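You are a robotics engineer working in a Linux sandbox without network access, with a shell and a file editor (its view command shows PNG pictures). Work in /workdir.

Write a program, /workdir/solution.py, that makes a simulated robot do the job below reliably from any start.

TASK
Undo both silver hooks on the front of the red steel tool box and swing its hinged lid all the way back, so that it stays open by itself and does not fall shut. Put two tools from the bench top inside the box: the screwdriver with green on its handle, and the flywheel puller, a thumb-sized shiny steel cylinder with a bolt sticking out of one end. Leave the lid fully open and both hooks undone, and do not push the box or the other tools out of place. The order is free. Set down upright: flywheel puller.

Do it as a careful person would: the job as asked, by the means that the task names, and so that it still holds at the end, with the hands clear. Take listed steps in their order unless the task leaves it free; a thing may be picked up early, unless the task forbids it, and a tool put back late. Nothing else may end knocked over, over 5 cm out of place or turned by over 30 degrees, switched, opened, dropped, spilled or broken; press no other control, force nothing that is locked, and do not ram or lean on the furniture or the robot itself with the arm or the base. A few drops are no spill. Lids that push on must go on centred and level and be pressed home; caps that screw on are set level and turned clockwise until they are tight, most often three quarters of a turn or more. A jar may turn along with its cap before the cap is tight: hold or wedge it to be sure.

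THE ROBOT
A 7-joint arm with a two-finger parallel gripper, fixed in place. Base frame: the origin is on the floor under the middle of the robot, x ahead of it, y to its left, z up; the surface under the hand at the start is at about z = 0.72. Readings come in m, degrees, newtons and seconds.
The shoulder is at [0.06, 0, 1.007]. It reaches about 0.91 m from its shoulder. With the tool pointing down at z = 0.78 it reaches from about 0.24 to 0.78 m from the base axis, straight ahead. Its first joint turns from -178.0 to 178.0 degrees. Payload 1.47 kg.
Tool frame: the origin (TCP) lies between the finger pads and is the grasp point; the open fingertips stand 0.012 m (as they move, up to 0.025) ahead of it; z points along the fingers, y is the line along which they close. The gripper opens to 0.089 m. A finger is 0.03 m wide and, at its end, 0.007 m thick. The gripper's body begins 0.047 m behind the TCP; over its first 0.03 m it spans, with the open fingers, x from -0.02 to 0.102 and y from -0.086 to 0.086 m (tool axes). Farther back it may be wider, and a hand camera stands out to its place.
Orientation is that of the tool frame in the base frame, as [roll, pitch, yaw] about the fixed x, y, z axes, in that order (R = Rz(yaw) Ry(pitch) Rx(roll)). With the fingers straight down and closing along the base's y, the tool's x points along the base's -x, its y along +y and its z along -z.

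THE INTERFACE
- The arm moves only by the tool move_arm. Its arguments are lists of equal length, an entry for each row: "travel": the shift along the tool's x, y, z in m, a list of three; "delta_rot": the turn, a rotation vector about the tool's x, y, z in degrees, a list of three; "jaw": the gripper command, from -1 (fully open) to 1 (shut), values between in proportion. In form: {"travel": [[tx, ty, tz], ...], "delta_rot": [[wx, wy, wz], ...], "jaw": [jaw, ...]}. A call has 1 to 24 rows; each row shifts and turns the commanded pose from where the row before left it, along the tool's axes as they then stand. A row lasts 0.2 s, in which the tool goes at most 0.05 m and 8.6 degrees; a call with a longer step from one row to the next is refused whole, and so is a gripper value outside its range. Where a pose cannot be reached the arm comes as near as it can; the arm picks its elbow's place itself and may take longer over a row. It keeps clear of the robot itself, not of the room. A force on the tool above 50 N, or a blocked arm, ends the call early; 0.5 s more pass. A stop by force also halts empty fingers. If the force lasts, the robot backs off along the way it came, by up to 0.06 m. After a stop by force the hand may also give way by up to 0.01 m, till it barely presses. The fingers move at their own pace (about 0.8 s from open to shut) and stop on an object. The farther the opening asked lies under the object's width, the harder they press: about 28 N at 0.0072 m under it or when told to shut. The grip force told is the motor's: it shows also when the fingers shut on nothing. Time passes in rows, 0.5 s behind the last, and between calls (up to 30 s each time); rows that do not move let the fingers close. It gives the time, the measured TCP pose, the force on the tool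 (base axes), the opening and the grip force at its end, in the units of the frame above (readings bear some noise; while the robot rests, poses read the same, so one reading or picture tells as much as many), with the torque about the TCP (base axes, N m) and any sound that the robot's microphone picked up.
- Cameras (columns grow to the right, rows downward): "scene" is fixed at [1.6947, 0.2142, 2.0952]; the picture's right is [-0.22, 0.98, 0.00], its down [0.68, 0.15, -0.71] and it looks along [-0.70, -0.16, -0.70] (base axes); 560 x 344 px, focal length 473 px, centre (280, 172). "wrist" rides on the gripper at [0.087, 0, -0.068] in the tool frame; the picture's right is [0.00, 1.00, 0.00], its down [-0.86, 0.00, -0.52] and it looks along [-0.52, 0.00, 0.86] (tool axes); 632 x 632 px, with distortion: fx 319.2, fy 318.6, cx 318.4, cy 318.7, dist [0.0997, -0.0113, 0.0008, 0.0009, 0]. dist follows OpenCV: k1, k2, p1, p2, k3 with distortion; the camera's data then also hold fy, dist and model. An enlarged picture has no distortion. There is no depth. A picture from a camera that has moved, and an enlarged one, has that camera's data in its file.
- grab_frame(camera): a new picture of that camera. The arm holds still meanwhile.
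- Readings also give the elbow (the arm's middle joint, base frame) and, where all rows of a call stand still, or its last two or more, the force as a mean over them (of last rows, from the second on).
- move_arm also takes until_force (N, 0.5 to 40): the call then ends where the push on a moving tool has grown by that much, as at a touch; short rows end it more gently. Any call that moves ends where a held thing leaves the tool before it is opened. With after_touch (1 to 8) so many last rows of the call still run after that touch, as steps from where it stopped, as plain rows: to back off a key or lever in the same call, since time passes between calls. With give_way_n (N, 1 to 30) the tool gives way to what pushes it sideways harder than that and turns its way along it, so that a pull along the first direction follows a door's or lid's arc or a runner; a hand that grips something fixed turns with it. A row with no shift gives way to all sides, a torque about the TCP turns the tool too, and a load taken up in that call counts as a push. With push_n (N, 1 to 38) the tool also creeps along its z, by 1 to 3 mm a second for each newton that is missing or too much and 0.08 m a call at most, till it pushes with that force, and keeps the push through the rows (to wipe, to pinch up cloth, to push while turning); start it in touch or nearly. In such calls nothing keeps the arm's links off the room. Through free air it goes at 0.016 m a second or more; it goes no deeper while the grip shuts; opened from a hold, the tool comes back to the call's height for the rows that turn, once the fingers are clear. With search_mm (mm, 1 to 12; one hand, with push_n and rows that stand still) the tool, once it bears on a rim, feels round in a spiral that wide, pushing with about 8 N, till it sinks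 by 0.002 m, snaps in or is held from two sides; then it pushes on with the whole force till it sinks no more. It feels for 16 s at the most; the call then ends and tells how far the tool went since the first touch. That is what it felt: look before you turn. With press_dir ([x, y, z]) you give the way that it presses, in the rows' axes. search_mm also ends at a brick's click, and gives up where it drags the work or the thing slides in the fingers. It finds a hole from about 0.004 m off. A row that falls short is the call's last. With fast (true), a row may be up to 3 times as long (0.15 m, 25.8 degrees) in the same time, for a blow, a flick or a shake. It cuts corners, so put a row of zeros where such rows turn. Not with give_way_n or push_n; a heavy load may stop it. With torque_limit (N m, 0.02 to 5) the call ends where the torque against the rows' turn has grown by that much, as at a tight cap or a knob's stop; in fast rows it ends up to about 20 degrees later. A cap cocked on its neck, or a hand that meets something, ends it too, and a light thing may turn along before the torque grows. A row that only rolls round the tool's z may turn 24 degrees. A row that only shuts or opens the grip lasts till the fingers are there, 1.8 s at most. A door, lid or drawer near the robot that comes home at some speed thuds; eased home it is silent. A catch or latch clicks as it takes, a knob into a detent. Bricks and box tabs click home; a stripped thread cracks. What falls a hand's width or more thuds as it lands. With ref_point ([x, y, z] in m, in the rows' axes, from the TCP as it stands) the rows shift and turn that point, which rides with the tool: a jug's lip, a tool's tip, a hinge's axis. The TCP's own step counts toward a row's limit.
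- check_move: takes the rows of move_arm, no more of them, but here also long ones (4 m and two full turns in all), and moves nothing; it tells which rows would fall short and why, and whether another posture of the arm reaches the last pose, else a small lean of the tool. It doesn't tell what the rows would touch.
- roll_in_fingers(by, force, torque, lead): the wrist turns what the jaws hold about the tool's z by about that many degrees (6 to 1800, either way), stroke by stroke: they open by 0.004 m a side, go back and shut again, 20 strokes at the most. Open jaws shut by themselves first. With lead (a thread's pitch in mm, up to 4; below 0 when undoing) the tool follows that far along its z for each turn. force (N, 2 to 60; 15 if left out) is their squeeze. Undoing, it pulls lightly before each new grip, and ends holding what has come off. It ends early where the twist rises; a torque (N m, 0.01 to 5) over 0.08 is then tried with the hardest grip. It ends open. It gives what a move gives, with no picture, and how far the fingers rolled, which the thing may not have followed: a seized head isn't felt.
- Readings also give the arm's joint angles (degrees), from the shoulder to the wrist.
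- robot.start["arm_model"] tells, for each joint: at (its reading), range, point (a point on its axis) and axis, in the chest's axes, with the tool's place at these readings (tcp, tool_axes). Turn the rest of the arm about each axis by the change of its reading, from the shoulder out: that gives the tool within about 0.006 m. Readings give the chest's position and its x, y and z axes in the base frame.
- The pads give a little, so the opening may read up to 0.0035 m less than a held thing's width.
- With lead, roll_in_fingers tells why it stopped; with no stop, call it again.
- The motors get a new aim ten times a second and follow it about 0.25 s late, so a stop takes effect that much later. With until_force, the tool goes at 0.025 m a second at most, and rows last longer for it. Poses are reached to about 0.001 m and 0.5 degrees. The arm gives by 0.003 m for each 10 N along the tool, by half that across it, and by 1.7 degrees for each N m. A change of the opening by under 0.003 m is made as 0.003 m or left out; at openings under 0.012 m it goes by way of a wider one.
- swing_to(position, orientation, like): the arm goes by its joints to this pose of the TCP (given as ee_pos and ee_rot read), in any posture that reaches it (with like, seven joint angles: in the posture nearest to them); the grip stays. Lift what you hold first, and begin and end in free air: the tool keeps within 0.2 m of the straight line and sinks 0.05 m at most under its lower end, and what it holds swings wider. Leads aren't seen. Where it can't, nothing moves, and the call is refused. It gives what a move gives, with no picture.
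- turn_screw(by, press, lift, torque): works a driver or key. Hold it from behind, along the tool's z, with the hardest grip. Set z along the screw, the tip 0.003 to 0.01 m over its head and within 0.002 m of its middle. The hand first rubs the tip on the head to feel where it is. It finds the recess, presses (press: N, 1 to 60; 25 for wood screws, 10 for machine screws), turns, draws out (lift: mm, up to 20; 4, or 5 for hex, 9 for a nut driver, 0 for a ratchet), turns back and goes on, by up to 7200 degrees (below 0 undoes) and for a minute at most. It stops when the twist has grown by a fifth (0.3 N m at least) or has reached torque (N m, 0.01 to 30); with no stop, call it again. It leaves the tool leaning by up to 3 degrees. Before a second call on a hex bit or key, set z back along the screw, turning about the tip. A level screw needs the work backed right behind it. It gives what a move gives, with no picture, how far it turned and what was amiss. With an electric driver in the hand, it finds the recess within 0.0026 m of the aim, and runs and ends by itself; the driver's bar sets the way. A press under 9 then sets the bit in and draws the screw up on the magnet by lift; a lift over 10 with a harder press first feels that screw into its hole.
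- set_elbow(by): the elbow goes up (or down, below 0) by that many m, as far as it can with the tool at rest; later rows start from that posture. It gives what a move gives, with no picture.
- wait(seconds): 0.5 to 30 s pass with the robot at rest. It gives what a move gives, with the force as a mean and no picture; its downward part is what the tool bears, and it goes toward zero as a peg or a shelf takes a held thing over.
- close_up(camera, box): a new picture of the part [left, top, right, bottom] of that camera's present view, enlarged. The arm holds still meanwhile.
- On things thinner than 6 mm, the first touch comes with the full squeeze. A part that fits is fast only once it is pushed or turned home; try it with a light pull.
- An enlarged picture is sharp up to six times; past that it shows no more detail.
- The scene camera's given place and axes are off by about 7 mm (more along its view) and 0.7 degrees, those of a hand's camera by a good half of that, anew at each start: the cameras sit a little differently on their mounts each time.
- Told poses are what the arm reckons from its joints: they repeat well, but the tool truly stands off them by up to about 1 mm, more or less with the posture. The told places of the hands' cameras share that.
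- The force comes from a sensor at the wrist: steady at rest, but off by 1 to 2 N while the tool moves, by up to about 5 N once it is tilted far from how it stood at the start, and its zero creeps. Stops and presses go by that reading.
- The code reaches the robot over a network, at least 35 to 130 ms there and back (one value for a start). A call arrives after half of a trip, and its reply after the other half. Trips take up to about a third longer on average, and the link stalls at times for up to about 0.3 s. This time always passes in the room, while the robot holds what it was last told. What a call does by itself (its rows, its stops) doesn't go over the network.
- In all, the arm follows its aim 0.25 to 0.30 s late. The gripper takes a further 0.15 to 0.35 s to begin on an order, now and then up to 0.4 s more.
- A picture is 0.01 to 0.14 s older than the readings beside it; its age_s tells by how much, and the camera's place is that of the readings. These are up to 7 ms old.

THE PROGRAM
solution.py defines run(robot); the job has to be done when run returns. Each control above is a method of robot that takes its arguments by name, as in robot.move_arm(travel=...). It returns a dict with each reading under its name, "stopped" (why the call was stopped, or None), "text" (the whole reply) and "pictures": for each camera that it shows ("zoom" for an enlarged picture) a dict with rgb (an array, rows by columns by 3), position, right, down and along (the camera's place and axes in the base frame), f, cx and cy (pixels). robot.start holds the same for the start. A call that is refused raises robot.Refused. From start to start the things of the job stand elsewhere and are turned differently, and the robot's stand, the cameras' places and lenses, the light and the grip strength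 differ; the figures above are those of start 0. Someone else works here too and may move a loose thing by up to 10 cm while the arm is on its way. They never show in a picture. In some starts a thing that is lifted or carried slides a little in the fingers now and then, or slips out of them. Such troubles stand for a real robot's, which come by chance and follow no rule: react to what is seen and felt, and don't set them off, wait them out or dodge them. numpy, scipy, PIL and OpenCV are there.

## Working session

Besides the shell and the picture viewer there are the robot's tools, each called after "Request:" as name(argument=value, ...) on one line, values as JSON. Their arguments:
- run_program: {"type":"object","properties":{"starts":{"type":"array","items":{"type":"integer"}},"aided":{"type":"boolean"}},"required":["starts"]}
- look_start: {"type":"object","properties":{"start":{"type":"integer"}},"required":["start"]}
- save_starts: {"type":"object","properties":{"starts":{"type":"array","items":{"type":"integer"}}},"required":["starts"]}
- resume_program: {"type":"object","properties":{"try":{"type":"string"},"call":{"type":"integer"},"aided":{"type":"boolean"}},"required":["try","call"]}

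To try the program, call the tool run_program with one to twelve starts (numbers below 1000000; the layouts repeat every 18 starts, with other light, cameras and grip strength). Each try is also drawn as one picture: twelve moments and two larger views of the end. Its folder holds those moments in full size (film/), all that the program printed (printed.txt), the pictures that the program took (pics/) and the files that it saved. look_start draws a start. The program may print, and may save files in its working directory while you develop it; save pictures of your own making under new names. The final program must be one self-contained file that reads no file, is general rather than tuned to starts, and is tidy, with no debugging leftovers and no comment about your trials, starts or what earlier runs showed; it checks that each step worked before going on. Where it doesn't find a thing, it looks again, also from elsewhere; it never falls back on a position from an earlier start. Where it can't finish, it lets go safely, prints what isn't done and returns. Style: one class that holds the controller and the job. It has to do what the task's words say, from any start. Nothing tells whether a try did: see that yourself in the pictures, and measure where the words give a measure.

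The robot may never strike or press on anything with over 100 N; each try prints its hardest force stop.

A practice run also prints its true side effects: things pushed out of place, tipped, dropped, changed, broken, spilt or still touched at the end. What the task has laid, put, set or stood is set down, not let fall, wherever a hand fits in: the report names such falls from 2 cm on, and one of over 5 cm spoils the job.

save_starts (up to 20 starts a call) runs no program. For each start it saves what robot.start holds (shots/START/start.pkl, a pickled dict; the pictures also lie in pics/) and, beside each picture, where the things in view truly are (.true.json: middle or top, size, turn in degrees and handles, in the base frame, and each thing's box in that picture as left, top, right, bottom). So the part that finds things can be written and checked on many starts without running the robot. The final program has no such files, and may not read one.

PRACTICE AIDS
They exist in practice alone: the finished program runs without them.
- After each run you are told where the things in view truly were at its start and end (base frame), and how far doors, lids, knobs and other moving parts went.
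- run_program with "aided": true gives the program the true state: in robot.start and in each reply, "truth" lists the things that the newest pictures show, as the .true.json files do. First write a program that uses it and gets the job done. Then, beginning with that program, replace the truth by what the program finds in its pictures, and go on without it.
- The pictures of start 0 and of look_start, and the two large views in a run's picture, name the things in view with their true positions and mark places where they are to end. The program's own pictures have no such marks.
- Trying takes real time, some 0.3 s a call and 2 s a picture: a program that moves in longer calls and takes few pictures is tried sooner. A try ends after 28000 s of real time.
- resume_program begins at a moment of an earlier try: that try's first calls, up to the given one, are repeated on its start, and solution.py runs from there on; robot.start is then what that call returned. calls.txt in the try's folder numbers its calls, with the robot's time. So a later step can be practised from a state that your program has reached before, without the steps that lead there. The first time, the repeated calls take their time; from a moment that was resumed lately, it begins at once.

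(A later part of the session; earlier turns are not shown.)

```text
t136 go [ 0.645 -0.225  0.9  ] err [-0.2 -0.1  0.1] [-7, 35, -19, 81, 12, 66, -88] [0.0, -0.2, -0.5] 0.0883 
t140 go [ 0.675 -0.255  0.83 ] err [-0.1 -0.5 -0.2] [-19, 47, -6, 71, 5, 62, -145] [0.1, 0.1, -0.5] 0.0557 
t145 go [ 0.675 -0.255  0.758] err [ 0.   0.1 -0.1] [-18, 53, -7, 72, 7, 54, -146] [-0.3, 0.0, -0.1] 0.0557 
0.0269 27.9
t149 go [ 0.675 -0.255  0.8  ] err [-0.1  0.8 -0.7] [-18, 50, -7, 72, 6, 59, -146] [-0.3, -0.1, -3.0] 0.0269 
   TRUTH flywheel puller [ 0.676 -0.254  0.782] -180.0 0 in tool [-0.0004  0.0011  0.0173]
t151 go [ 0.675 -0.255  0.86 ] err [-0.5  0.2 -0.8] [-18, 45, -6, 69, 5, 66, -145] [0.0, 0.1, -2.1] 0.0269 
   TRUTH flywheel puller [ 0.676 -0.254  0.842] -180.0 0 in tool [-0.0001  0.0017  0.0172]
t154 go [ 0.5  -0.15  1.08] err [ 0.7 -0.1 -0.9] [-13, -3, -6, 102, 0, 81, -139] [-0.2, 0.0, -2.0] 0.0269 
   TRUTH flywheel puller [ 0.502 -0.15   1.062] -180.0 0 in tool [-0.0006  0.0011  0.0171]
t159 go [0.435 0.11  1.08 ] err [ 0.3  0.6 -0.6] [-10, -19, 22, 116, 7, 82, 10] [0.0, 0.1, -2.4] 0.0269 
   TRUTH flywheel puller [0.434 0.111 1.062] 60.0 0 in tool [-0.0013 -0.0004  0.0174]
t162 go [0.435 0.11  0.92 ] err [ 0.1  0.5 -1. ] [-9, -13, 25, 138, 6, 54, 11] [-0.1, 0.2, -2.4] 0.0269 
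   TRUTH flywheel puller [0.434 0.111 0.902] 60.0 0 in tool [-0.0011 -0.0005  0.017 ]
dev 0.00404306335466308 [-36. -18.  50. 137.  17.  56.   3.]
swing [0.435 0.11  0.92 ] -> [0.4355 0.1103 0.9196] [180.0, 0.1, 0.2] [-33.5, -17.4, 47.6, 137.1, 15.4, 55.9, 3.8] None
t165 go [0.435 0.11  0.78 ] err [ 0.3 -0.5 -0.7] [-35, 10, 49, 145, -16, 29, 28] [0.4, -0.1, -2.3] 0.0269 
   TRUTH flywheel puller [0.434 0.11  0.762] 60.0 0 in tool [-0.0013 -0.0005  0.0173]
gap 0.005573522928713534
STOP stopped in row 7: the force on the tool changed by as much as was asked; the commanded pose now lies on the row's line, as far along as the tool got
t168 go [0.435 0.11  0.75 ] err [ 1.1  1.7 11.6] [-31, 15, 45, 144, -23, 27, 33] [-0.5, 0.0, -1.4] 0.0269 
   TRUTH flywheel puller [0.435 0.113 0.745] 60.0 0 in tool [-0.0011 -0.0013  0.0166]
t170 go [0.435 0.11  0.87 ] err [-1.  -2.   0.1] [-37, -12, 52, 142, 13, 46, 6] [0.1, 0.2, 0.0] 0.0401 
   TRUTH flywheel puller [0.434 0.112 0.743] 60.0 0 in tool [-0.0004 -0.004   0.1271]
t173 go [0.435 0.11  1.08 ] err [-1.1 -1.9 -0.1] [-34, -24, 40, 116, 15, 84, 2] [-0.2, -0.2, -0.2] 0.0888 
t177 go [0.55 0.14 1.08] err [-1.2 -3.2  0.3] [-23, 8, 42, 91, -5, 83, -70] [-0.1, -0.3, -0.6] 0.0888

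start 3: the program ran to its end; ended at 170 s after 126 calls; force stops 0; side effects: none; picture: runs/007_start3/film.png
truly, at the start (base frame, m): left tool box hook middle [0.667, 0.25, 0.833], turned to 0.0 degrees (shut 0.0, open 90.0); right tool box hook middle [0.433, 0.25, 0.833], turned to 0.0 degrees (shut 0.0, open 90.0); tool box lid middle [0.55, 0.162, 0.856], turned to -0.0 degrees (shut 0.0, open 100.0); flywheel puller middle [0.675, -0.205, 0.74], turned 180.0 degrees; flat screwdriver middle [0.401, -0.534, 0.731], turned -108.0 degrees
truly, at the end (base frame, m): left tool box hook middle [0.698, 0.251, 0.788], turned to 90.0 degrees (shut 0.0, open 90.0); right tool box hook middle [0.401, 0.251, 0.788], turned to 90.0 degrees (shut 0.0, open 90.0); tool box lid middle [0.55, 0.036, 0.909], turned to 100.0 degrees (shut 0.0, open 100.0); flywheel puller middle [0.435, 0.16, 0.743], turned 60.0 degrees; steel tool box top [0.55, 0.16, 0.722], turned -180.0 degrees; flat screwdriver middle [0.571, 0.161, 0.734], turned 0.0 degrees; puller bolt middle [0.435, 0.16, 0.782], turned to 0.0 degrees (shut 0.0, open 1440.0); steel tool box middle [0.55, 0.16, 0.775], turned -180.0 degrees; puller spindle middle [0.435, 0.16, 0.759], slid to 0.0 (shut 0.0, open 0.006)
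truly, parts that move: left tool box hook turns from 0 (shut) to 90 (open) degrees: 0 at the start, 0 to 90 on the way, 90 at the end; right tool box hook turns from 0 (shut) to 90 (open) degrees: 0 at the start, 0 to 90 on the way, 90 at the end; tool box lid turns from 0 (shut) to 100 (open) degrees: -0 at the start, -0 to 100 on the way, 100 at the end; puller bolt turns from 0 (shut) to 1440 (open) degrees: 0 at the start, 0 to 0 on the way, 0 at the end; puller spindle slides from 0 (shut) to 6 (open) mm: 0 at the start, 0 to 0 on the way, 0 at the end; breather hose tip turns from -70 (shut) to 70 (open) degrees: -0 at the start, -0 to -0 on the way, -0 at the end
2, -4.4, 92.2, 0.2, 82.5, -133.9] None
t128 go [ 0.645 -0.175  0.9  ] err [ 0.3 -0.1  0.1] [-20, 31, 4, 86, -2, 64, -160] [0.0, -0.1, -0.7] 0.0889 
t132 go [ 0.645 -0.175  0.9  ] err [0.2 0.5 0.2] [-10, 31, -9, 86, 5, 64, -80] [0.2, 0.0, -0.1] 0.0889 
t135 go [ 0.675 -0.205  0.83 ] err [-0.1  0.2  0.2] [-19, 43, 1, 78, 0, 59, -138] [0.1, 0.0, 0.2] 0.0547 
t140 go [ 0.675 -0.205  0.758] err [ 0.4  0.1 -0.8] [-19, 50, 1, 79, -1, 51, -138] [0.1, 0.1, -0.1] 0.0547 
0.0266 28.0
t143 go [ 0.675 -0.205  0.8  ] err [-0.4  0.4 -0.4] [-20, 45, 1, 79, -1, 56, -138] [0.0, 0.1, -2.3] 0.0266 
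   TRUTH flywheel puller [ 0.674 -0.205  0.782] -180.0 0 in tool [-0.0001 -0.0007  0.0176]
t145 go [ 0.675 -0.205  0.86 ] err [-0.1  0.2 -0.6] [-20, 41, 2, 76, -1, 63, -138] [-0.1, 0.3, -2.0] 0.0266 
   TRUTH flywheel puller [ 0.675 -0.205  0.842] 180.0 0 in tool [-0.0003 -0.      0.0174]
t147 go [ 0.5  -0.15  1.08] err [-0.6 -0.1 -0.8] [-21, -3, 2, 102, 0, 81, -139] [0.1, 0.1, -2.3] 0.0266 
   TRUTH flywheel puller [ 0.499 -0.15   1.062] 180.0 0 in tool [ 0.0003 -0.0003  0.0172]
t152 go [0.435 0.16  1.08 ] err [-0.3  0.1  0.2] [-16, -17, 33, 113, 9, 82, 14] [-0.1, 0.4, -1.6] 0.0266 
   TRUTH flywheel puller [0.435 0.16  1.063] 60.0 0 in tool [0.0003 0.0001 0.0172]
t155 go [0.435 0.16  0.92 ] err [0.7 0.7 0.2] [-14, -10, 36, 134, 8, 54, 17] [-0.3, 0.2, -1.8] 0.0266 
   TRUTH flywheel puller [0.435 0.161 0.903] 60.0 0 in tool [-0.0007 -0.0003  0.0172]
dev 0.013715541143304973 [-49. -24.  67. 133.  26.  59.   3.]
swing [0.435 0.16  0.92 ] -> [0.4355 0.1605 0.9204] [179.8, 0.1, 0.1] [-46.7, -21.5, 65.9, 133.2, 23.0, 58.2, 4.9] None
t158 go [0.435 0.16  0.78 ] err [0.3 0.  0.5] [-94, -19, 119, 140, 31, 34, 0] [0.1, 0.3, -2.0] 0.0266 
   TRUTH flywheel puller [0.435 0.16  0.764] 60.0 0 in tool [-0.0003 -0.      0.0165]
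gap 0.031893316146006795
STOP stopped in row 7: the force on the tool changed by as much as was asked; the commanded pose now lies on the row's line, as far along as the tool got
t161 go [0.435 0.16  0.75 ] err [-0.   0.1 10.4] [-98, -23, 125, 140, 37, 32, -4] [0.1, 0.0, -1.8] 0.0266 
   TRUTH flywheel puller [0.435 0.16  0.744] 60.0 0 in tool [0.     0.     0.0164]
t163 go [0.435 0.16  0.87 ] err [-0.1 -0.3 -0.8] [-52, -13, 74, 138, 17, 47, 10] [-0.3, 0.2, 0.0] 0.04 
t166 go [0.435 0.16  1.08 ] err [-0.5 -1.8  0. ] [-42, -26, 52, 112, 20, 85, 5] [0.1, 0.1, 0.5] 0.0889 
t169 go [0.55 0.19 1.08] err [ 0.2 -1.9 -0.8] [-31, 18, 63, 86, -16, 86, -58] [0.2, -0.2, 0.0] 0.0889

start 5: the program ran to its end; ended at 183 s after 126 calls; force stops 0; side effects: none; picture: runs/007_start5/film.png
truly, at the start (base frame, m): left tool box hook middle [0.667, 0.3, 0.833], turned to 0.0 degrees (shut 0.0, open 90.0); right tool box hook middle [0.433, 0.3, 0.833], turned to 0.0 degrees (shut 0.0, open 90.0); tool box lid middle [0.55, 0.212, 0.856], turned to -0.0 degrees (shut 0.0, open 100.0); flywheel puller middle [0.675, -0.155, 0.74], turned 180.0 degrees; flat screwdriver middle [0.4, -0.363, 0.731], turned -142.0 degrees; pliers middle [0.432, -0.017, 0.728], turned 70.0 degrees; small ring spanner middle [0.467, -0.049, 0.724], turned 67.0 degrees; long ring spanner middle [0.482, -0.077, 0.724], turned 66.0 degrees
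truly, at the end (base frame, m): left tool box hook middle [0.699, 0.3, 0.788], turned to 90.0 degrees (shut 0.0, open 90.0); right tool box hook middle [0.401, 0.3, 0.788], turned to 90.0 degrees (shut 0.0, open 90.0); tool box lid middle [0.55, 0.086, 0.909], turned to 100.0 degrees (shut 0.0, open 100.0); flywheel puller middle [0.435, 0.21, 0.743], turned 60.0 degrees; steel tool box top [0.55, 0.21, 0.722], turned 180.0 degrees; flat screwdriver middle [0.571, 0.21, 0.734], turned 0.0 degrees; puller bolt middle [0.435, 0.21, 0.782], turned to 0.0 degrees (shut 0.0, open 1440.0); steel tool box middle [0.55, 0.21, 0.775], turned 180.0 degrees; puller spindle middle [0.435, 0.21, 0.759], slid to 0.0 (shut 0.0, open 0.006)
truly, parts that move: left tool box hook turns from 0 (shut) to 90 (open) degrees: 0 at the start, 0 to 90 on the way, 90 at the end; right tool box hook turns from 0 (shut) to 90 (open) degrees: 0 at the start, 0 to 90 on the way, 90 at the end; tool box lid turns from 0 (shut) to 100 (open) degrees: -0 at the start, -0 to 100 on the way, 100 at the end; puller bolt turns from 0 (shut) to 1440 (open) degrees: 0 at the start, 0 to 0 on the way, 0 at the end; puller spindle slides from 0 (shut) to 6 (open) mm: 0 at the start, 0 to 0 on the way, 0 at the end; breather hose tip turns from -70 (shut) to 70 (open) degrees: -0 at the start, -0 to -0 on the way, -0 at the end
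0.8, 92.0, 0.1, 82.8, -133.7] None
t137 go [ 0.645 -0.125  0.9  ] err [ 0.2 -0.1 -0.3] [-15, 28, 4, 90, -2, 62, -156] [0.5, 0.0, 0.1] 0.0888 
t141 go [ 0.645 -0.125  0.9  ] err [0.1 0.3 0. ] [-5, 28, -9, 90, 5, 62, -75] [0.6, -0.2, 0.2] 0.0888 
t145 go [ 0.675 -0.155  0.83 ] err [ 1.1  0.2 -0.2] [-16, 40, 3, 82, -2, 57, -133] [0.4, 0.1, 0.2] 0.0549 
t149 go [ 0.675 -0.155  0.758] err [ 0.   0.2 -0.6] [-16, 47, 3, 84, -2, 49, -133] [0.7, 0.1, 0.2] 0.0549 
0.0269 27.5
t154 go [ 0.675 -0.155  0.8  ] err [-0.2 -0.4  0.6] [-17, 42, 3, 84, -2, 54, -133] [0.5, -0.1, -2.0] 0.0269 
   TRUTH flywheel puller [ 0.675 -0.156  0.783] 180.0 0 in tool [-0.0007 -0.0001  0.0176]
t156 go [ 0.675 -0.155  0.86 ] err [-0.3  0.1 -0.8] [-17, 38, 4, 81, -2, 61, -133] [0.7, 0.0, -1.9] 0.0269 
   TRUTH flywheel puller [ 0.675 -0.155  0.842] 180.0 0 in tool [-0.0003  0.0002  0.0172]
t158 go [ 0.5  -0.15  1.08] err [-0.9  0.4 -1. ] [-22, -3, 3, 102, 0, 81, -139] [0.3, -0.1, -2.4] 0.0269 
   TRUTH flywheel puller [ 0.499 -0.15   1.062] 180.0 0 in tool [-0.0004 -0.0003  0.017 ]
t163 go [0.435 0.21  1.08 ] err [ 0.3  0.2 -0.2] [-14, -12, 38, 108, 8, 82, 23] [0.3, 0.0, -1.7] 0.0269 
   TRUTH flywheel puller [0.435 0.21  1.063] 60.0 0 in tool [-0.0003  0.0002  0.0168]
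t166 go [0.435 0.21  0.92 ] err [-0.4  0.1 -0.9] [-12, -6, 40, 130, 4, 54, 26] [0.3, -0.1, -1.9] 0.0269 
   TRUTH flywheel puller [0.435 0.21  0.902] 60.0 0 in tool [0.0004 0.0001 0.0171]
dev 0.03331454140821872 [-57. -31.  79. 128.  34.  63.   3.]
swing [0.435 0.21  0.92 ] -> [0.4352 0.21   0.92  ] [-180.0, 0.0, 0.2] [-57.7, -31.7, 78.9, 127.9, 35.1, 63.7, 1.9] None
t169 go [0.435 0.21  0.78 ] err [-0.3 -0.6  0.1] [-81, -34, 111, 134, 49, 44, -6] [0.6, 0.0, -1.8] 0.0269 
   TRUTH flywheel puller [0.435 0.209 0.763] 60.0 0 in tool [0.0003 0.0004 0.0171]
gap 0.039020221598727936
STOP stopped in row 7: the force on the tool changed by as much as was asked; the commanded pose now lies on the row's line, as far along as the tool got
t172 go [0.435 0.21  0.75 ] err [ 0.3 -0.4 10.7] [-84, -36, 116, 134, 53, 42, -8] [0.0, 0.1, 0.3] 0.0269 
   TRUTH flywheel puller [0.435 0.21  0.743] 60.0 0 in tool [-0.0003 -0.0004  0.0177]
t175 go [0.435 0.21  0.87 ] err [-0.1  0.3  0.3] [-64, -29, 89, 132, 37, 55, 2] [0.2, 0.3, -0.1] 0.04 
t178 go [0.435 0.21  1.08 ] err [ 0.4 -0.1  0.1] [-52, -29, 64, 107, 26, 87, 7] [0.4, -0.1, -0.3] 0.0885 
t181 go [0.55 0.24 1.08] err [ 0.5 -0.4 -0.9] [-107, -24, 117, 80, 22, 88, -78] [0.4, 0.1, -0.1] 0.0885

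start 7: the program crashed; ended at 110 s after 77 calls; force stops 0; side effects: screwdriver is still touched; picture: runs/007_start7/film.png
truly, at the start (base frame, m): left tool box hook middle [0.667, 0.25, 0.833], turned to 0.0 degrees (shut 0.0, open 90.0); right tool box hook middle [0.433, 0.25, 0.833], turned to 0.0 degrees (shut 0.0, open 90.0); tool box lid middle [0.55, 0.162, 0.856], turned to -0.0 degrees (shut 0.0, open 100.0); flywheel puller middle [0.675, -0.205, 0.74], turned 180.0 degrees; flat screwdriver middle [0.367, -0.561, 0.731], turned -77.0 degrees; steel tool box middle [0.55, 0.16, 0.775], turned 180.0 degrees; pliers middle [0.432, -0.067, 0.728], turned 70.0 degrees; small ring spanner middle [0.467, -0.099, 0.724], turned 67.0 degrees; long ring spanner middle [0.482, -0.127, 0.724], turned 66.0 degrees
truly, at the end (base frame, m): left tool box hook middle [0.699, 0.25, 0.788], turned to 90.0 degrees (shut 0.0, open 90.0); right tool box hook middle [0.401, 0.25, 0.788], turned to 89.9 degrees (shut 0.0, open 90.0); tool box lid middle [0.55, 0.036, 0.909], turned to 100.0 degrees (shut 0.0, open 100.0); flywheel puller middle [0.675, -0.205, 0.74], turned 180.0 degrees; steel tool box top [0.55, 0.16, 0.722], turned 180.0 degrees; flat screwdriver middle [0.569, 0.16, 0.903], turned -180.0 degrees; steel tool box middle [0.55, 0.16, 0.775], turned 180.0 degrees; cover bolt middle [0.754, 0.0, 0.724], turned -116.0 degrees; cover bolt middle [0.824, -0.021, 0.724], turned -39.0 degrees; bent holding rod middle [0.706, -0.089, 0.723], turned 118.0 degrees; flywheel nut middle [0.785, -0.075, 0.725], turned -160.0 degrees; puller bolt middle [0.675, -0.205, 0.779], turned to 0.0 degrees (shut 0.0, open 1440.0); short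 t-spanner middle [0.614, -0.182, 0.73], turned 153.0 degrees; long t-spanner middle [0.592, -0.175, 0.727], turned 155.0 degrees
truly, parts that move: left tool box hook turns from 0 (shut) to 90 (open) degrees: 0 at the start, 0 to 90 on the way, 90 at the end; right tool box hook turns from 0 (shut) to 90 (open) degrees: 0 at the start, 0 to 89.9 on the way, 89.9 at the end; tool box lid turns from 0 (shut) to 100 (open) degrees: -0 at the start, -0 to 100 on the way, 100 at the end; puller bolt turns from 0 (shut) to 1440 (open) degrees: 0 at the start, 0 to 0 on the way, 0 at the end; puller spindle slides from 0 (shut) to 6 (open) mm: 0 at the start, 0 to 0 on the way, 0 at the end; gearbox shaft turns from 0 (shut) to 360 (open) degrees: -0 at the start, -0 to -0 on the way, -0 at the end; breather hose tip turns from -70 (shut) to 70 (open) degrees: -0 at the start, -0 to -0 on the way, -0 at the end
r [ 0.4 -0.8  0.2] [-60, 36, 0, 95, 0, 49, -163] [0.1, 0.2, 0.3] 0.0548 
t90 go [ 0.3574 -0.521   0.7485] err [ 0.  -0.4  0.2] [-60, 42, 0, 95, 0, 43, -163] [0.0, 0.3, -0.1] 0.0548 
0.0232 27.9
t94 go [ 0.3574 -0.521   0.8   ] err [-0.4 -0.2 -0.9] [-61, 36, 0, 95, 0, 49, -163] [0.2, 0.3, -1.1] 0.0232 
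   TRUTH flat screwdriver [ 0.366 -0.561  0.782] -77.0 0 in tool [-0.0408 -0.      0.017 ]
t97 go [ 0.3574 -0.521   0.9   ] err [-0.5 -0.6 -0.5] [-61, 28, 1, 90, 0, 62, -163] [0.2, 0.3, -0.7] 0.0232 
   TRUTH flat screwdriver [ 0.367 -0.561  0.882] -77.0 0 in tool [-0.0407  0.0011  0.0174]
t100 go [ 0.42 -0.28  1.06] err [-0.1 -1.5 -0.5] [-47, -4, 8, 107, 1, 78, -141] [0.1, 0.4, -0.9] 0.0232 
   TRUTH flat screwdriver [ 0.429 -0.321  1.042] -77.0 0 in tool [-0.0406  0.0001  0.0174]
t103 go [ 0.42 -0.15  1.06] err [ 0.  -0.1 -0.2] [-40, -18, 15, 119, 5, 78, -117] [0.1, 0.4, -0.6] 0.0232 
   TRUTH flat screwdriver [ 0.42  -0.191  1.042] -90.0 0 in tool [-0.0409  0.      0.0178]
t107 go [0.61 0.16 1.06] err [-0.4 -0.5  0. ] [-14, 24, 41, 76, -16, 86, 26] [0.1, 0.5, -1.0] 0.0232 
   TRUTH flat screwdriver [0.569 0.16  1.043] -180.0 0 in tool [-0.0406 -0.0006  0.0171]
t110 go [0.61 0.16 0.92] err [ 0.1 -0.3  0.5] [-17, 27, 40, 96, -19, 64, 28] [0.4, 0.4, -0.8] 0.0232 
   TRUTH flat screwdriver [0.569 0.16  0.903] -180.0 0 in tool [-0.0411 -0.0004  0.0175]
dev 0.05761637247407547 [ 51.  28. -43.  95.  21.  65.   3.]
Traceback (most recent call last):
  File "solution.py", line 173, in run
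    a.go(X+[0,0,0.2]); posture(X+[0,0,0.2]); a.go(X+[0,0,0.06]); a.look('S6'); gap()
                       ~~~~~~~^^^^^^^^^^^^^
  File "solution.py", line 111, in posture
    a.swing(p,R,q.tolist())
    ~~~~~~~^^^^^^^^^^^^^^^^
  File "solution.py", line 51, in swing
    o=self.take(self.r.swing_to(position=list(map(float,p)),orientation=Rot.from_matrix(R).as_euler('xyz',degrees=True).tolist(),**kw))
                ~~~~~~~~~~~~~~~^^^^^^^^^^^^^^^^^^^^^^^^^^^^^^^^^^^^^^^^^^^^^^^^^^^^^^^^^^^^^^^^^^^^^^^^^^^^^^^^^^^^^^^^^^^^^^^^^^^^^^^
Refused: it found no way there; nothing moved

start 8: the program ran to its end; ended at 171 s after 126 calls; force stops 0; side effects: none; picture: runs/007_start8/film.png
truly, at the start (base frame, m): left tool box hook middle [0.667, 0.201, 0.833], turned to 0.0 degrees (shut 0.0, open 90.0); right tool box hook middle [0.433, 0.201, 0.833], turned to 0.0 degrees (shut 0.0, open 90.0); tool box lid middle [0.55, 0.112, 0.856], turned to -0.0 degrees (shut 0.0, open 100.0); flywheel puller middle [0.675, -0.255, 0.74], turned 180.0 degrees; flat screwdriver middle [0.363, -0.461, 0.731], turned 20.0 degrees; steel tool box middle [0.55, 0.11, 0.775], turned -180.0 degrees
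truly, at the end (base frame, m): left tool box hook middle [0.699, 0.201, 0.788], turned to 90.0 degrees (shut 0.0, open 90.0); right tool box hook middle [0.401, 0.201, 0.788], turned to 89.9 degrees (shut 0.0, open 90.0); tool box lid middle [0.55, -0.014, 0.909], turned to 100.0 degrees (shut 0.0, open 100.0); flywheel puller middle [0.435, 0.111, 0.743], turned 60.0 degrees; steel tool box top [0.55, 0.11, 0.722], turned -180.0 degrees; flat screwdriver middle [0.569, 0.11, 0.734], turned -179.0 degrees; puller bolt middle [0.435, 0.111, 0.782], turned to 0.0 degrees (shut 0.0, open 1440.0); steel tool box middle [0.55, 0.11, 0.775], turned -180.0 degrees; puller spindle middle [0.435, 0.111, 0.759], slid to 0.0 (shut 0.0, open 0.006)
truly, parts that move: left tool box hook turns from 0 (shut) to 90 (open) degrees: 0 at the start, 0 to 90 on the way, 90 at the end; right tool box hook turns from 0 (shut) to 90 (open) degrees: 0 at the start, 0 to 89.9 on the way, 89.9 at the end; tool box lid turns from 0 (shut) to 100 (open) degrees: -0 at the start, -0 to 100 on the way, 100 at the end; puller bolt turns from 0 (shut) to 1440 (open) degrees: 0 at the start, 0 to 0 on the way, 0 at the end; puller spindle slides from 0 (shut) to 6 (open) mm: 0 at the start, 0 to 0 on the way, 0 at the end; gearbox shaft turns from 0 (shut) to 360 (open) degrees: -0 at the start, -0 to -0 on the way, -0 at the end
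6 0.2 1.4] [-23, 34, 3, 80, -2, 66, -165] [0.2, 0.1, 1.1] 0.0888 
t132 go [ 0.645 -0.225  0.9  ] err [0.4 0.7 0.2] [-13, 34, -11, 81, 6, 65, -85] [0.1, 0.4, 0.2] 0.0888 
t135 go [ 0.675 -0.255  0.83 ] err [ 0.8 -0.5 -0.1] [-22, 48, -1, 70, 0, 63, -143] [0.2, 0.2, 0.3] 0.0549 
t140 go [ 0.675 -0.255  0.758] err [-0.4 -0.4 -0.2] [-22, 53, 0, 72, 0, 55, -143] [0.2, 0.0, 0.2] 0.0543 
0.0269 28.1
t144 go [ 0.675 -0.255  0.8  ] err [ 0.1 -0.2  0.2] [-23, 50, 0, 72, 0, 59, -142] [0.2, 0.1, -1.8] 0.0269 
   TRUTH flywheel puller [ 0.675 -0.255  0.783] -180.0 0 in tool [0.0002 0.     0.0172]
t146 go [ 0.675 -0.255  0.86 ] err [-0.4 -0.5 -0.8] [-23, 46, 0, 68, 0, 66, -142] [0.2, -0.1, -2.1] 0.0269 
   TRUTH flywheel puller [ 0.675 -0.255  0.842] -180.0 0 in tool [0.0002 0.0006 0.0172]
t148 go [ 0.5  -0.15  1.08] err [-0.4  0.2  0.1] [-21, -3, 2, 101, 0, 81, -139] [0.2, 0.1, -1.8] 0.0269 
   TRUTH flywheel puller [ 0.5   -0.15   1.063] -180.0 0 in tool [-0.0004  0.0002  0.0171]
t153 go [0.435 0.11  1.08 ] err [-0.3  0.4  0.2] [-18, -20, 29, 115, 10, 82, 8] [0.2, 0.4, -1.7] 0.0269 
   TRUTH flywheel puller [0.435 0.11  1.063] 60.0 0 in tool [0.0004 0.0004 0.0172]
t156 go [0.435 0.11  0.92 ] err [-0.   0.3  0.3] [-17, -14, 32, 138, 9, 55, 9] [0.7, 0.5, -1.5] 0.0269 
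   TRUTH flywheel puller [0.435 0.11  0.903] 60.0 0 in tool [-0.      0.0002  0.0173]
dev 0.0028359332318165877 [-36. -18.  50. 137.  17.  56.   3.]
swing [0.435 0.11  0.92 ] -> [0.4352 0.1099 0.9205] [179.8, -0.1, 0.0] [-32.8, -17.5, 47.0, 137.2, 15.2, 55.8, 4.2] None
t158 go [0.435 0.11  0.78 ] err [-0.2 -0.1  0.3] [-34, 10, 49, 145, -16, 29, 28] [0.6, -0.1, -1.7] 0.0269 
   TRUTH flywheel puller [0.435 0.11  0.763] 60.0 0 in tool [ 0.0002 -0.0002  0.0173]
gap 0.006358335740395182
STOP stopped in row 7: the force on the tool changed by as much as was asked; the commanded pose now lies on the row's line, as far along as the tool got
t161 go [0.435 0.11  0.75 ] err [-0.5  1.3 12.1] [-31, 14, 45, 145, -22, 27, 33] [0.1, 0.0, -1.9] 0.0269 
   TRUTH flywheel puller [0.435 0.112 0.745] 60.0 0 in tool [ 0.0005 -0.0007  0.0171]
t164 go [0.435 0.11  0.87 ] err [ 0.4 -2.  -0.4] [-36, -11, 52, 142, 12, 46, 7] [0.7, 0.4, 0.2] 0.04 
   TRUTH flywheel puller [0.435 0.111 0.743] 60.0 0 in tool [-0.0008 -0.003   0.1266]
t166 go [0.435 0.11  1.08 ] err [ 0.4 -2.3  0.1] [-33, -24, 40, 115, 15, 83, 2] [0.5, 0.0, 0.0] 0.0888 
t170 go [0.55 0.14 1.08] err [ 0.5 -2.4  0. ] [-23, 8, 42, 91, -5, 83, -70] [0.2, 0.2, 0.1] 0.0888

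start 9: the program crashed; ended at 113 s after 77 calls; force stops 0; side effects: screwdriver is still touched; picture: runs/007_start9/film.png
truly, at the start (base frame, m): left tool box hook middle [0.667, 0.2, 0.833], turned to 0.0 degrees (shut 0.0, open 90.0); right tool box hook middle [0.433, 0.2, 0.833], turned to 0.0 degrees (shut 0.0, open 90.0); tool box lid middle [0.55, 0.112, 0.856], turned to -0.0 degrees (shut 0.0, open 100.0); flywheel puller middle [0.675, -0.255, 0.74], turned 180.0 degrees; flat screwdriver middle [0.475, -0.502, 0.731], turned -41.0 degrees; long ring spanner middle [0.482, -0.177, 0.724], turned 66.0 degrees; pliers middle [0.432, -0.117, 0.728], turned 70.0 degrees; small ring spanner middle [0.467, -0.149, 0.724], turned 67.0 degrees; long t-spanner middle [0.592, -0.225, 0.727], turned 155.0 degrees
truly, at the end (base frame, m): left tool box hook middle [0.698, 0.201, 0.788], turned to 90.0 degrees (shut 0.0, open 90.0); right tool box hook middle [0.401, 0.2, 0.788], turned to 90.0 degrees (shut 0.0, open 90.0); tool box lid middle [0.55, -0.014, 0.909], turned to 100.0 degrees (shut 0.0, open 100.0); flywheel puller middle [0.675, -0.255, 0.74], turned 180.0 degrees; steel tool box top [0.55, 0.11, 0.722], turned -180.0 degrees; flat screwdriver middle [0.569, 0.112, 0.902], turned 180.0 degrees; steel tool box middle [0.55, 0.11, 0.775], turned -180.0 degrees; long ring spanner middle [0.482, -0.177, 0.724], turned 66.0 degrees; puller bolt middle [0.675, -0.255, 0.779], turned to 0.0 degrees (shut 0.0, open 1440.0); short t-spanner middle [0.614, -0.232, 0.73], turned 153.0 degrees; long t-spanner middle [0.592, -0.225, 0.727], turned 155.0 degrees
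truly, parts that move: left tool box hook turns from 0 (shut) to 90 (open) degrees: 0 at the start, 0 to 90 on the way, 90 at the end; right tool box hook turns from 0 (shut) to 90 (open) degrees: 0 at the start, 0 to 90 on the way, 90 at the end; tool box lid turns from 0 (shut) to 100 (open) degrees: -0 at the start, -0 to 100 on the way, 100 at the end; puller bolt turns from 0 (shut) to 1440 (open) degrees: 0 at the start, 0 to 0 on the way, 0 at the end; puller spindle slides from 0 (shut) to 6 (open) mm: 0 at the start, 0 to 0 on the way, 0 at the end
 0.8] [-42, 39, -11, 91, 9, 51, 165] [-0.2, 0.5, 0.4] 0.0548 
t92 go [ 0.4438 -0.4756  0.7485] err [ 0.2 -0.   0.4] [-44, 44, -9, 92, 8, 45, 165] [-0.1, 0.1, 0.1] 0.0548 
0.0228 28.7
t96 go [ 0.4438 -0.4756  0.8   ] err [-0.4 -0.3 -0.3] [-43, 39, -10, 91, 8, 51, 165] [-0.3, 0.2, -0.9] 0.0228 
   TRUTH flat screwdriver [ 0.474 -0.502  0.782] -42.0 0 in tool [-0.0403  0.0005  0.0176]
t98 go [ 0.4438 -0.4756  0.9   ] err [-0.7 -0.1 -0.5] [-43, 31, -10, 86, 6, 64, 166] [-0.3, -0.1, -0.9] 0.0228 
   TRUTH flat screwdriver [ 0.474 -0.502  0.882] -42.0 0 in tool [-0.0407  0.0005  0.0173]
t102 go [ 0.42 -0.28  1.06] err [ 0.1 -1.5 -0.4] [63, 16, -110, 106, 15, 80, 171] [-0.1, 0.1, -0.8] 0.0228 
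   TRUTH flat screwdriver [ 0.451 -0.308  1.042] -42.0 0 in tool [-0.0408  0.0003  0.0175]
t108 go [ 0.42 -0.15  1.06] err [0.4 0.2 0.4] [106, 25, -138, 119, 16, 81, 52] [-0.1, 0.0, -1.0] 0.0228 
   TRUTH flat screwdriver [ 0.421 -0.109  1.042] 89.0 0 in tool [-0.0408 -0.0006  0.0183]
t111 go [0.61 0.11 1.06] err [ 0.2  0.  -0.5] [144, -30, -115, 79, -27, 88, 28] [-0.3, 0.4, -0.9] 0.0228 
   TRUTH flat screwdriver [0.57  0.111 1.042] 180.0 0 in tool [-0.0402 -0.0011  0.0175]
t113 go [0.61 0.11 0.92] err [-0.3  1.  -0.7] [143, -34, -119, 98, -31, 67, 32] [-0.2, 0.0, -0.9] 0.0228 
   TRUTH flat screwdriver [0.569 0.112 0.902] 180.0 0 in tool [-0.0407 -0.0011  0.0173]
dev 0.20465571169550814 [ 38.  22. -31.  99.  13.  62.   3.]
Traceback (most recent call last):
  File "solution.py", line 173, in run
    a.go(X+[0,0,0.2]); posture(X+[0,0,0.2]); a.go(X+[0,0,0.06]); a.look('S6'); gap()
                       ~~~~~~~^^^^^^^^^^^^^
  File "solution.py", line 111, in posture
    a.swing(p,R,q.tolist())
    ~~~~~~~^^^^^^^^^^^^^^^^
  File "solution.py", line 51, in swing
    o=self.take(self.r.swing_to(position=list(map(float,p)),orientation=Rot.from_matrix(R).as_euler('xyz',degrees=True).tolist(),**kw))
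                ~~~~~~~~~~~~~~~^^^^^^^^^^^^^^^^^^^^^^^^^^^^^^^^^^^^^^^^^^^^^^^^^^^^^^^^^^^^^^^^^^^^^^^^^^^^^^^^^^^^^^^^^^^^^^^^^^^^^^^
Refused: it found no way there; nothing moved

start 10: the program crashed; ended at 82 s after 55 calls; force stops 0; side effects: none; picture: runs/007_start10/film.png
truly, at the start (base frame, m): left tool box hook middle [0.667, 0.25, 0.833], turned to 0.0 degrees (shut 0.0, open 90.0); right tool box hook middle [0.433, 0.25, 0.833], turned to 0.0 degrees (shut 0.0, open 90.0); tool box lid middle [0.55, 0.162, 0.856], turned to -0.0 degrees (shut 0.0, open 100.0); flywheel puller middle [0.675, -0.205, 0.74], turned 180.0 degrees; flat screwdriver middle [0.472, -0.519, 0.731], turned 154.0 degrees; pliers middle [0.432, -0.067, 0.728], turned 70.0 degrees; small ring spanner middle [0.467, -0.099, 0.724], turned 67.0 degrees; long ring spanner middle [0.482, -0.127, 0.724], turned 66.0 degrees; puller bolt middle [0.675, -0.205, 0.779], turned to 0.0 degrees (shut 0.0, open 1440.0); long t-spanner middle [0.592, -0.175, 0.727], turned 155.0 degrees; short t-spanner middle [0.614, -0.182, 0.73], turned 153.0 degrees; puller spindle middle [0.675, -0.205, 0.756], slid to 0.0 (shut 0.0, open 0.006); steel tool box middle [0.55, 0.16, 0.775], turned 180.0 degrees; bent holding rod middle [0.706, -0.089, 0.723], turned 118.0 degrees; oil plug bolt middle [0.809, -0.356, 1.036], turned 180.0 degrees
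truly, at the end (base frame, m): left tool box hook middle [0.698, 0.25, 0.788], turned to 90.0 degrees (shut 0.0, open 90.0); right tool box hook middle [0.401, 0.25, 0.788], turned to 90.0 degrees (shut 0.0, open 90.0); tool box lid middle [0.55, 0.036, 0.909], turned to 100.0 degrees (shut 0.0, open 100.0); flywheel puller middle [0.675, -0.205, 0.74], turned 180.0 degrees; steel tool box top [0.55, 0.16, 0.722], turned -180.0 degrees; flat screwdriver middle [0.472, -0.519, 0.731], turned 154.0 degrees; long ring spanner middle [0.482, -0.127, 0.724], turned 66.0 degrees; chain sprocket middle [0.767, -0.46, 1.05], turned 180.0 degrees; long t-spanner middle [0.592, -0.175, 0.727], turned 155.0 degrees; oil plug bolt middle [0.809, -0.356, 1.036], turned 180.0 degrees; puller bolt middle [0.675, -0.205, 0.779], turned to 0.0 degrees (shut 0.0, open 1440.0); small ring spanner middle [0.467, -0.099, 0.724], turned 67.0 degrees; short t-spanner middle [0.614, -0.182, 0.73], turned 153.0 degrees; pliers middle [0.432, -0.067, 0.728], turned 70.0 degrees; puller spindle middle [0.675, -0.205, 0.756], slid to 0.0 (shut 0.0, open 0.006); breather hose tip middle [0.766, -0.566, 1.065], turned to -0.0 degrees (shut -70.0, open 70.0)
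truly, parts that move: left tool box hook turns from 0 (shut) to 90 (open) degrees: 0 at the start, 0 to 90 on the way, 90 at the end; right tool box hook turns from 0 (shut) to 90 (open) degrees: 0 at the start, 0 to 90 on the way, 90 at the end; tool box lid turns from 0 (shut) to 100 (open) degrees: -0 at the start, -0 to 100 on the way, 100 at the end; puller bolt turns from 0 (shut) to 1440 (open) degrees: 0 at the start, 0 to 0 on the way, 0 at the end; puller spindle slides from 0 (shut) to 6 (open) mm: 0 at the start, 0 to 0 on the way, 0 at the end; breather hose tip turns from -70 (shut) to 70 (open) degrees: -0 at the start, -0 to -0 on the way, -0 at the end
6 None
48 [-0.0022  0.0005  0.002 ] [-3.6, -2.3, 5.1] 0.0095 18.9 40.2 None
84 [0.0019 0.0005 0.0057] [4.0, -1.3, 6.9] 0.0095 18.6 69.6 None
STOP stopped in row 9: the force on the tool changed by as much as was asked; the commanded pose now lies on the row's line, as far along as the tool got
end [ 0.003   0.0006 -0.0072] [2.0, 0.2, 0.0] 0.0095 17.7 90.0 None
t49 go [0.6628 0.3081 0.8967] err [ 0.5 -0.4 -0.4] [30, 39, 5, 78, -32, 59, -38] [0.1, 0.2, 0.0] 0.0229 
t51 go [0.55 0.28 1.  ] err [ 0.5  0.  -0.3] [17, 18, 15, 89, -5, 74, -57] [0.1, 0.2, 0.1] 0.0887 
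t56 go [0.55  0.18  0.979] err [ 0.2 -0.3 -0.9] [17, 10, 4, 103, 0, 67, 21] [0.0, 0.3, 0.0] 0.0396 
t59 go [0.55  0.18  0.899] err [-0.5  0.1 -0.6] [17, 14, 4, 111, -1, 55, 21] [0.1, 0.2, 0.0] 0.0396 
10 [-0.0002  0.0021 -0.0026] [2.3, 3.4, -3.9] 0.0095 27.3 8.5 None
50 [-0.0003  0.0023  0.0001] [-2.5, 3.0, 3.0] 0.0095 28.2 49.0 None
95 [-0.0005 -0.0012 -0.0009] [-1.1, -1.7, -0.4] 0.0095 27.7 96.2 None
99 [-0.0005 -0.0009 -0.0008] [-1.9, -2.4, 1.3] 0.0095 28.1 100.0 None
101 [-0.0005  0.0023  0.0019] [-1.6, 2.1, 6.3] 0.0095 27.3 100.0 None
t71 go [ 0.55   -0.0677  0.9408] err [ 0.2 -0.6 -1.2] [-27, 34, -7, 94, 56, 104, -48] [0.4, 0.2, -0.4] 0.0311 
t74 go [ 0.55   -0.0677  1.1408] err [ 0.6 -1.  -1.7] [-3, 6, -5, 82, 0, 93, -8] [0.2, -0.2, -0.1] 0.0887 
t77 go [0.55 0.21 1.1 ] err [ 0.5 -0.  -0.9] [12, 12, 13, 80, -3, 88, -65] [-0.3, 0.1, 0.4] 0.0887 
t81 go [ 0.42 -0.28  1.08] err [ 0.  -0.5 -0.8] [-16, -5, -21, 103, -2, 81, -126] [0.2, 0.3, 0.0] 0.0887 
Traceback (most recent call last):
  File "solution.py", line 158, in run
    a.swing(G+[0,0,0.2],down(h),[b,20,0,110,0,60,j7]); a.look('S1')
    ~~~~~~~^^^^^^^^^^^^^^^^^^^^^^^^^^^^^^^^^^^^^^^^^^
  File "solution.py", line 51, in swing
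    o=self.take(self.r.swing_to(position=list(map(float,p)),orientation=Rot.from_matrix(R).as_euler('xyz',degrees=True).tolist(),**kw))
                ~~~~~~~~~~~~~~~^^^^^^^^^^^^^^^^^^^^^^^^^^^^^^^^^^^^^^^^^^^^^^^^^^^^^^^^^^^^^^^^^^^^^^^^^^^^^^^^^^^^^^^^^^^^^^^^^^^^^^^
Refused: it found no way there; nothing moved

start 11: the program ran to its end; ended at 177 s after 126 calls; force stops 0; side effects: none; picture: runs/007_start11/film.png
truly, at the start (base frame, m): left tool box hook middle [0.667, 0.25, 0.833], turned to 0.0 degrees (shut 0.0, open 90.0); right tool box hook middle [0.433, 0.25, 0.833], turned to 0.0 degrees (shut 0.0, open 90.0); tool box lid middle [0.55, 0.162, 0.856], turned to -0.0 degrees (shut 0.0, open 100.0); flywheel puller middle [0.675, -0.205, 0.74], turned 180.0 degrees; flat screwdriver middle [0.372, -0.541, 0.731], turned 1.0 degrees; oil plug bolt middle [0.809, -0.356, 1.036], turned 180.0 degrees; chain sprocket middle [0.767, -0.46, 1.05], turned 180.0 degrees
truly, at the end (base frame, m): left tool box hook middle [0.698, 0.251, 0.788], turned to 90.0 degrees (shut 0.0, open 90.0); right tool box hook middle [0.401, 0.25, 0.788], turned to 90.0 degrees (shut 0.0, open 90.0); tool box lid middle [0.55, 0.036, 0.909], turned to 100.0 degrees (shut 0.0, open 100.0); flywheel puller middle [0.434, 0.161, 0.743], turned 60.0 degrees; steel tool box top [0.549, 0.16, 0.722], turned -180.0 degrees; flat screwdriver middle [0.569, 0.161, 0.734], turned 180.0 degrees; puller bolt middle [0.434, 0.161, 0.782], turned to 0.0 degrees (shut 0.0, open 1440.0); steel tool box middle [0.549, 0.16, 0.775], turned -180.0 degrees; puller spindle middle [0.434, 0.161, 0.759], slid to 0.0 (shut 0.0, open 0.006)
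truly, parts that move: left tool box hook turns from 0 (shut) to 90 (open) degrees: 0 at the start, 0 to 90 on the way, 90 at the end; right tool box hook turns from 0 (shut) to 90 (open) degrees: 0 at the start, 0 to 90 on the way, 90 at the end; tool box lid turns from 0 (shut) to 100 (open) degrees: -0 at the start, -0 to 100 on the way, 100 at the end; puller bolt turns from 0 (shut) to 1440 (open) degrees: 0 at the start, 0 to 0 on the way, 0 at the end; puller spindle slides from 0 (shut) to 6 (open) mm: 0 at the start, 0 to 0 on the way, 0 at the end
5.1, -2.9, 92.4, 0.5, 82.5, -134.0] None
t132 go [ 0.645 -0.175  0.9  ] err [-0.2  0.4  1.3] [-19, 30, 4, 87, -2, 63, -160] [0.4, -0.1, 0.4] 0.0889 
t136 go [ 0.645 -0.175  0.9  ] err [0.  0.  0.8] [-9, 31, -10, 86, 6, 63, -80] [0.6, -0.1, 0.7] 0.0889 
t140 go [ 0.675 -0.205  0.83 ] err [ 0.4 -0.2  0.3] [-20, 43, 2, 78, -1, 59, -138] [0.0, 0.1, 0.5] 0.0547 
t144 go [ 0.675 -0.205  0.758] err [ 0.2 -0.1  0.1] [-19, 49, 0, 79, 0, 51, -138] [0.1, 0.0, 0.5] 0.0547 
0.0266 28.3
t149 go [ 0.675 -0.205  0.8  ] err [ 0.  -0.1 -0.3] [-19, 46, 1, 79, 0, 56, -138] [0.3, 0.0, -1.2] 0.0266 
   TRUTH flywheel puller [ 0.675 -0.205  0.782] 180.0 0 in tool [0.     0.     0.0177]
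t152 go [ 0.675 -0.205  0.86 ] err [-0.4 -0.2 -0.5] [-19, 41, 1, 76, -1, 63, -138] [0.4, -0.1, -1.2] 0.0266 
   TRUTH flywheel puller [ 0.675 -0.205  0.842] 180.0 0 in tool [-0.0001  0.0004  0.0175]
t154 go [ 0.5  -0.15  1.08] err [-0.1  0.7  0.5] [-20, -3, 2, 101, 0, 81, -139] [0.3, 0.2, -1.4] 0.0266 
   TRUTH flywheel puller [ 0.5   -0.149  1.063] 180.0 0 in tool [0.0001 0.0002 0.0175]
t159 go [0.435 0.16  1.08 ] err [0.3 0.5 0.3] [-15, -17, 32, 113, 9, 82, 15] [0.4, -0.1, -1.0] 0.0266 
   TRUTH flywheel puller [0.435 0.161 1.063] 60.0 1 in tool [-0.0003 -0.0005  0.0173]
t162 go [0.435 0.16  0.92 ] err [ 0.4  0.6 -0.3] [-14, -10, 36, 134, 7, 54, 17] [0.4, -0.1, -1.3] 0.0266 
   TRUTH flywheel puller [0.435 0.161 0.902] 60.0 1 in tool [-0.0004 -0.0004  0.0177]
dev 0.014089223890215552 [-49. -24.  68. 133.  26.  59.   3.]
swing [0.435 0.16  0.92 ] -> [0.4348 0.16   0.9197] [-179.9, 0.2, -0.1] [-47.0, -21.6, 65.9, 133.3, 23.4, 58.3, 4.6] None
t165 go [0.435 0.16  0.78 ] err [0.5 0.1 0. ] [-94, -19, 120, 140, 31, 34, 0] [0.6, 0.5, -1.6] 0.0266 
   TRUTH flywheel puller [0.435 0.161 0.763] 60.0 1 in tool [-0.0005 -0.0009  0.017 ]
gap 0.03175251438177454
STOP stopped in row 7: the force on the tool changed by as much as was asked; the commanded pose now lies on the row's line, as far along as the tool got
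t168 go [0.435 0.16  0.75 ] err [-0.4 -0.2 10.7] [-99, -23, 125, 140, 37, 32, -4] [-0.1, -0.1, 0.4] 0.0266 
   TRUTH flywheel puller [0.434 0.16  0.744] 60.0 0 in tool [-0.0005 -0.0002  0.0167]
t170 go [0.435 0.16  0.87 ] err [-0.1  0.3  0.2] [-51, -13, 73, 138, 17, 47, 10] [0.5, -0.2, 0.4] 0.04 
t173 go [0.435 0.16  1.08 ] err [-0.5  0.2  0. ] [-42, -26, 52, 112, 20, 85, 5] [0.3, -0.1, 0.4] 0.0889 
t176 go [0.55 0.19 1.08] err [-0.1  1.1  0.3] [-31, 18, 63, 86, -16, 86, -58] [0.3, 0.1, 0.9] 0.0889

start 12: the program ran to its end; ended at 178 s after 126 calls; force stops 0; side effects: none; picture: runs/007_start12/film.png
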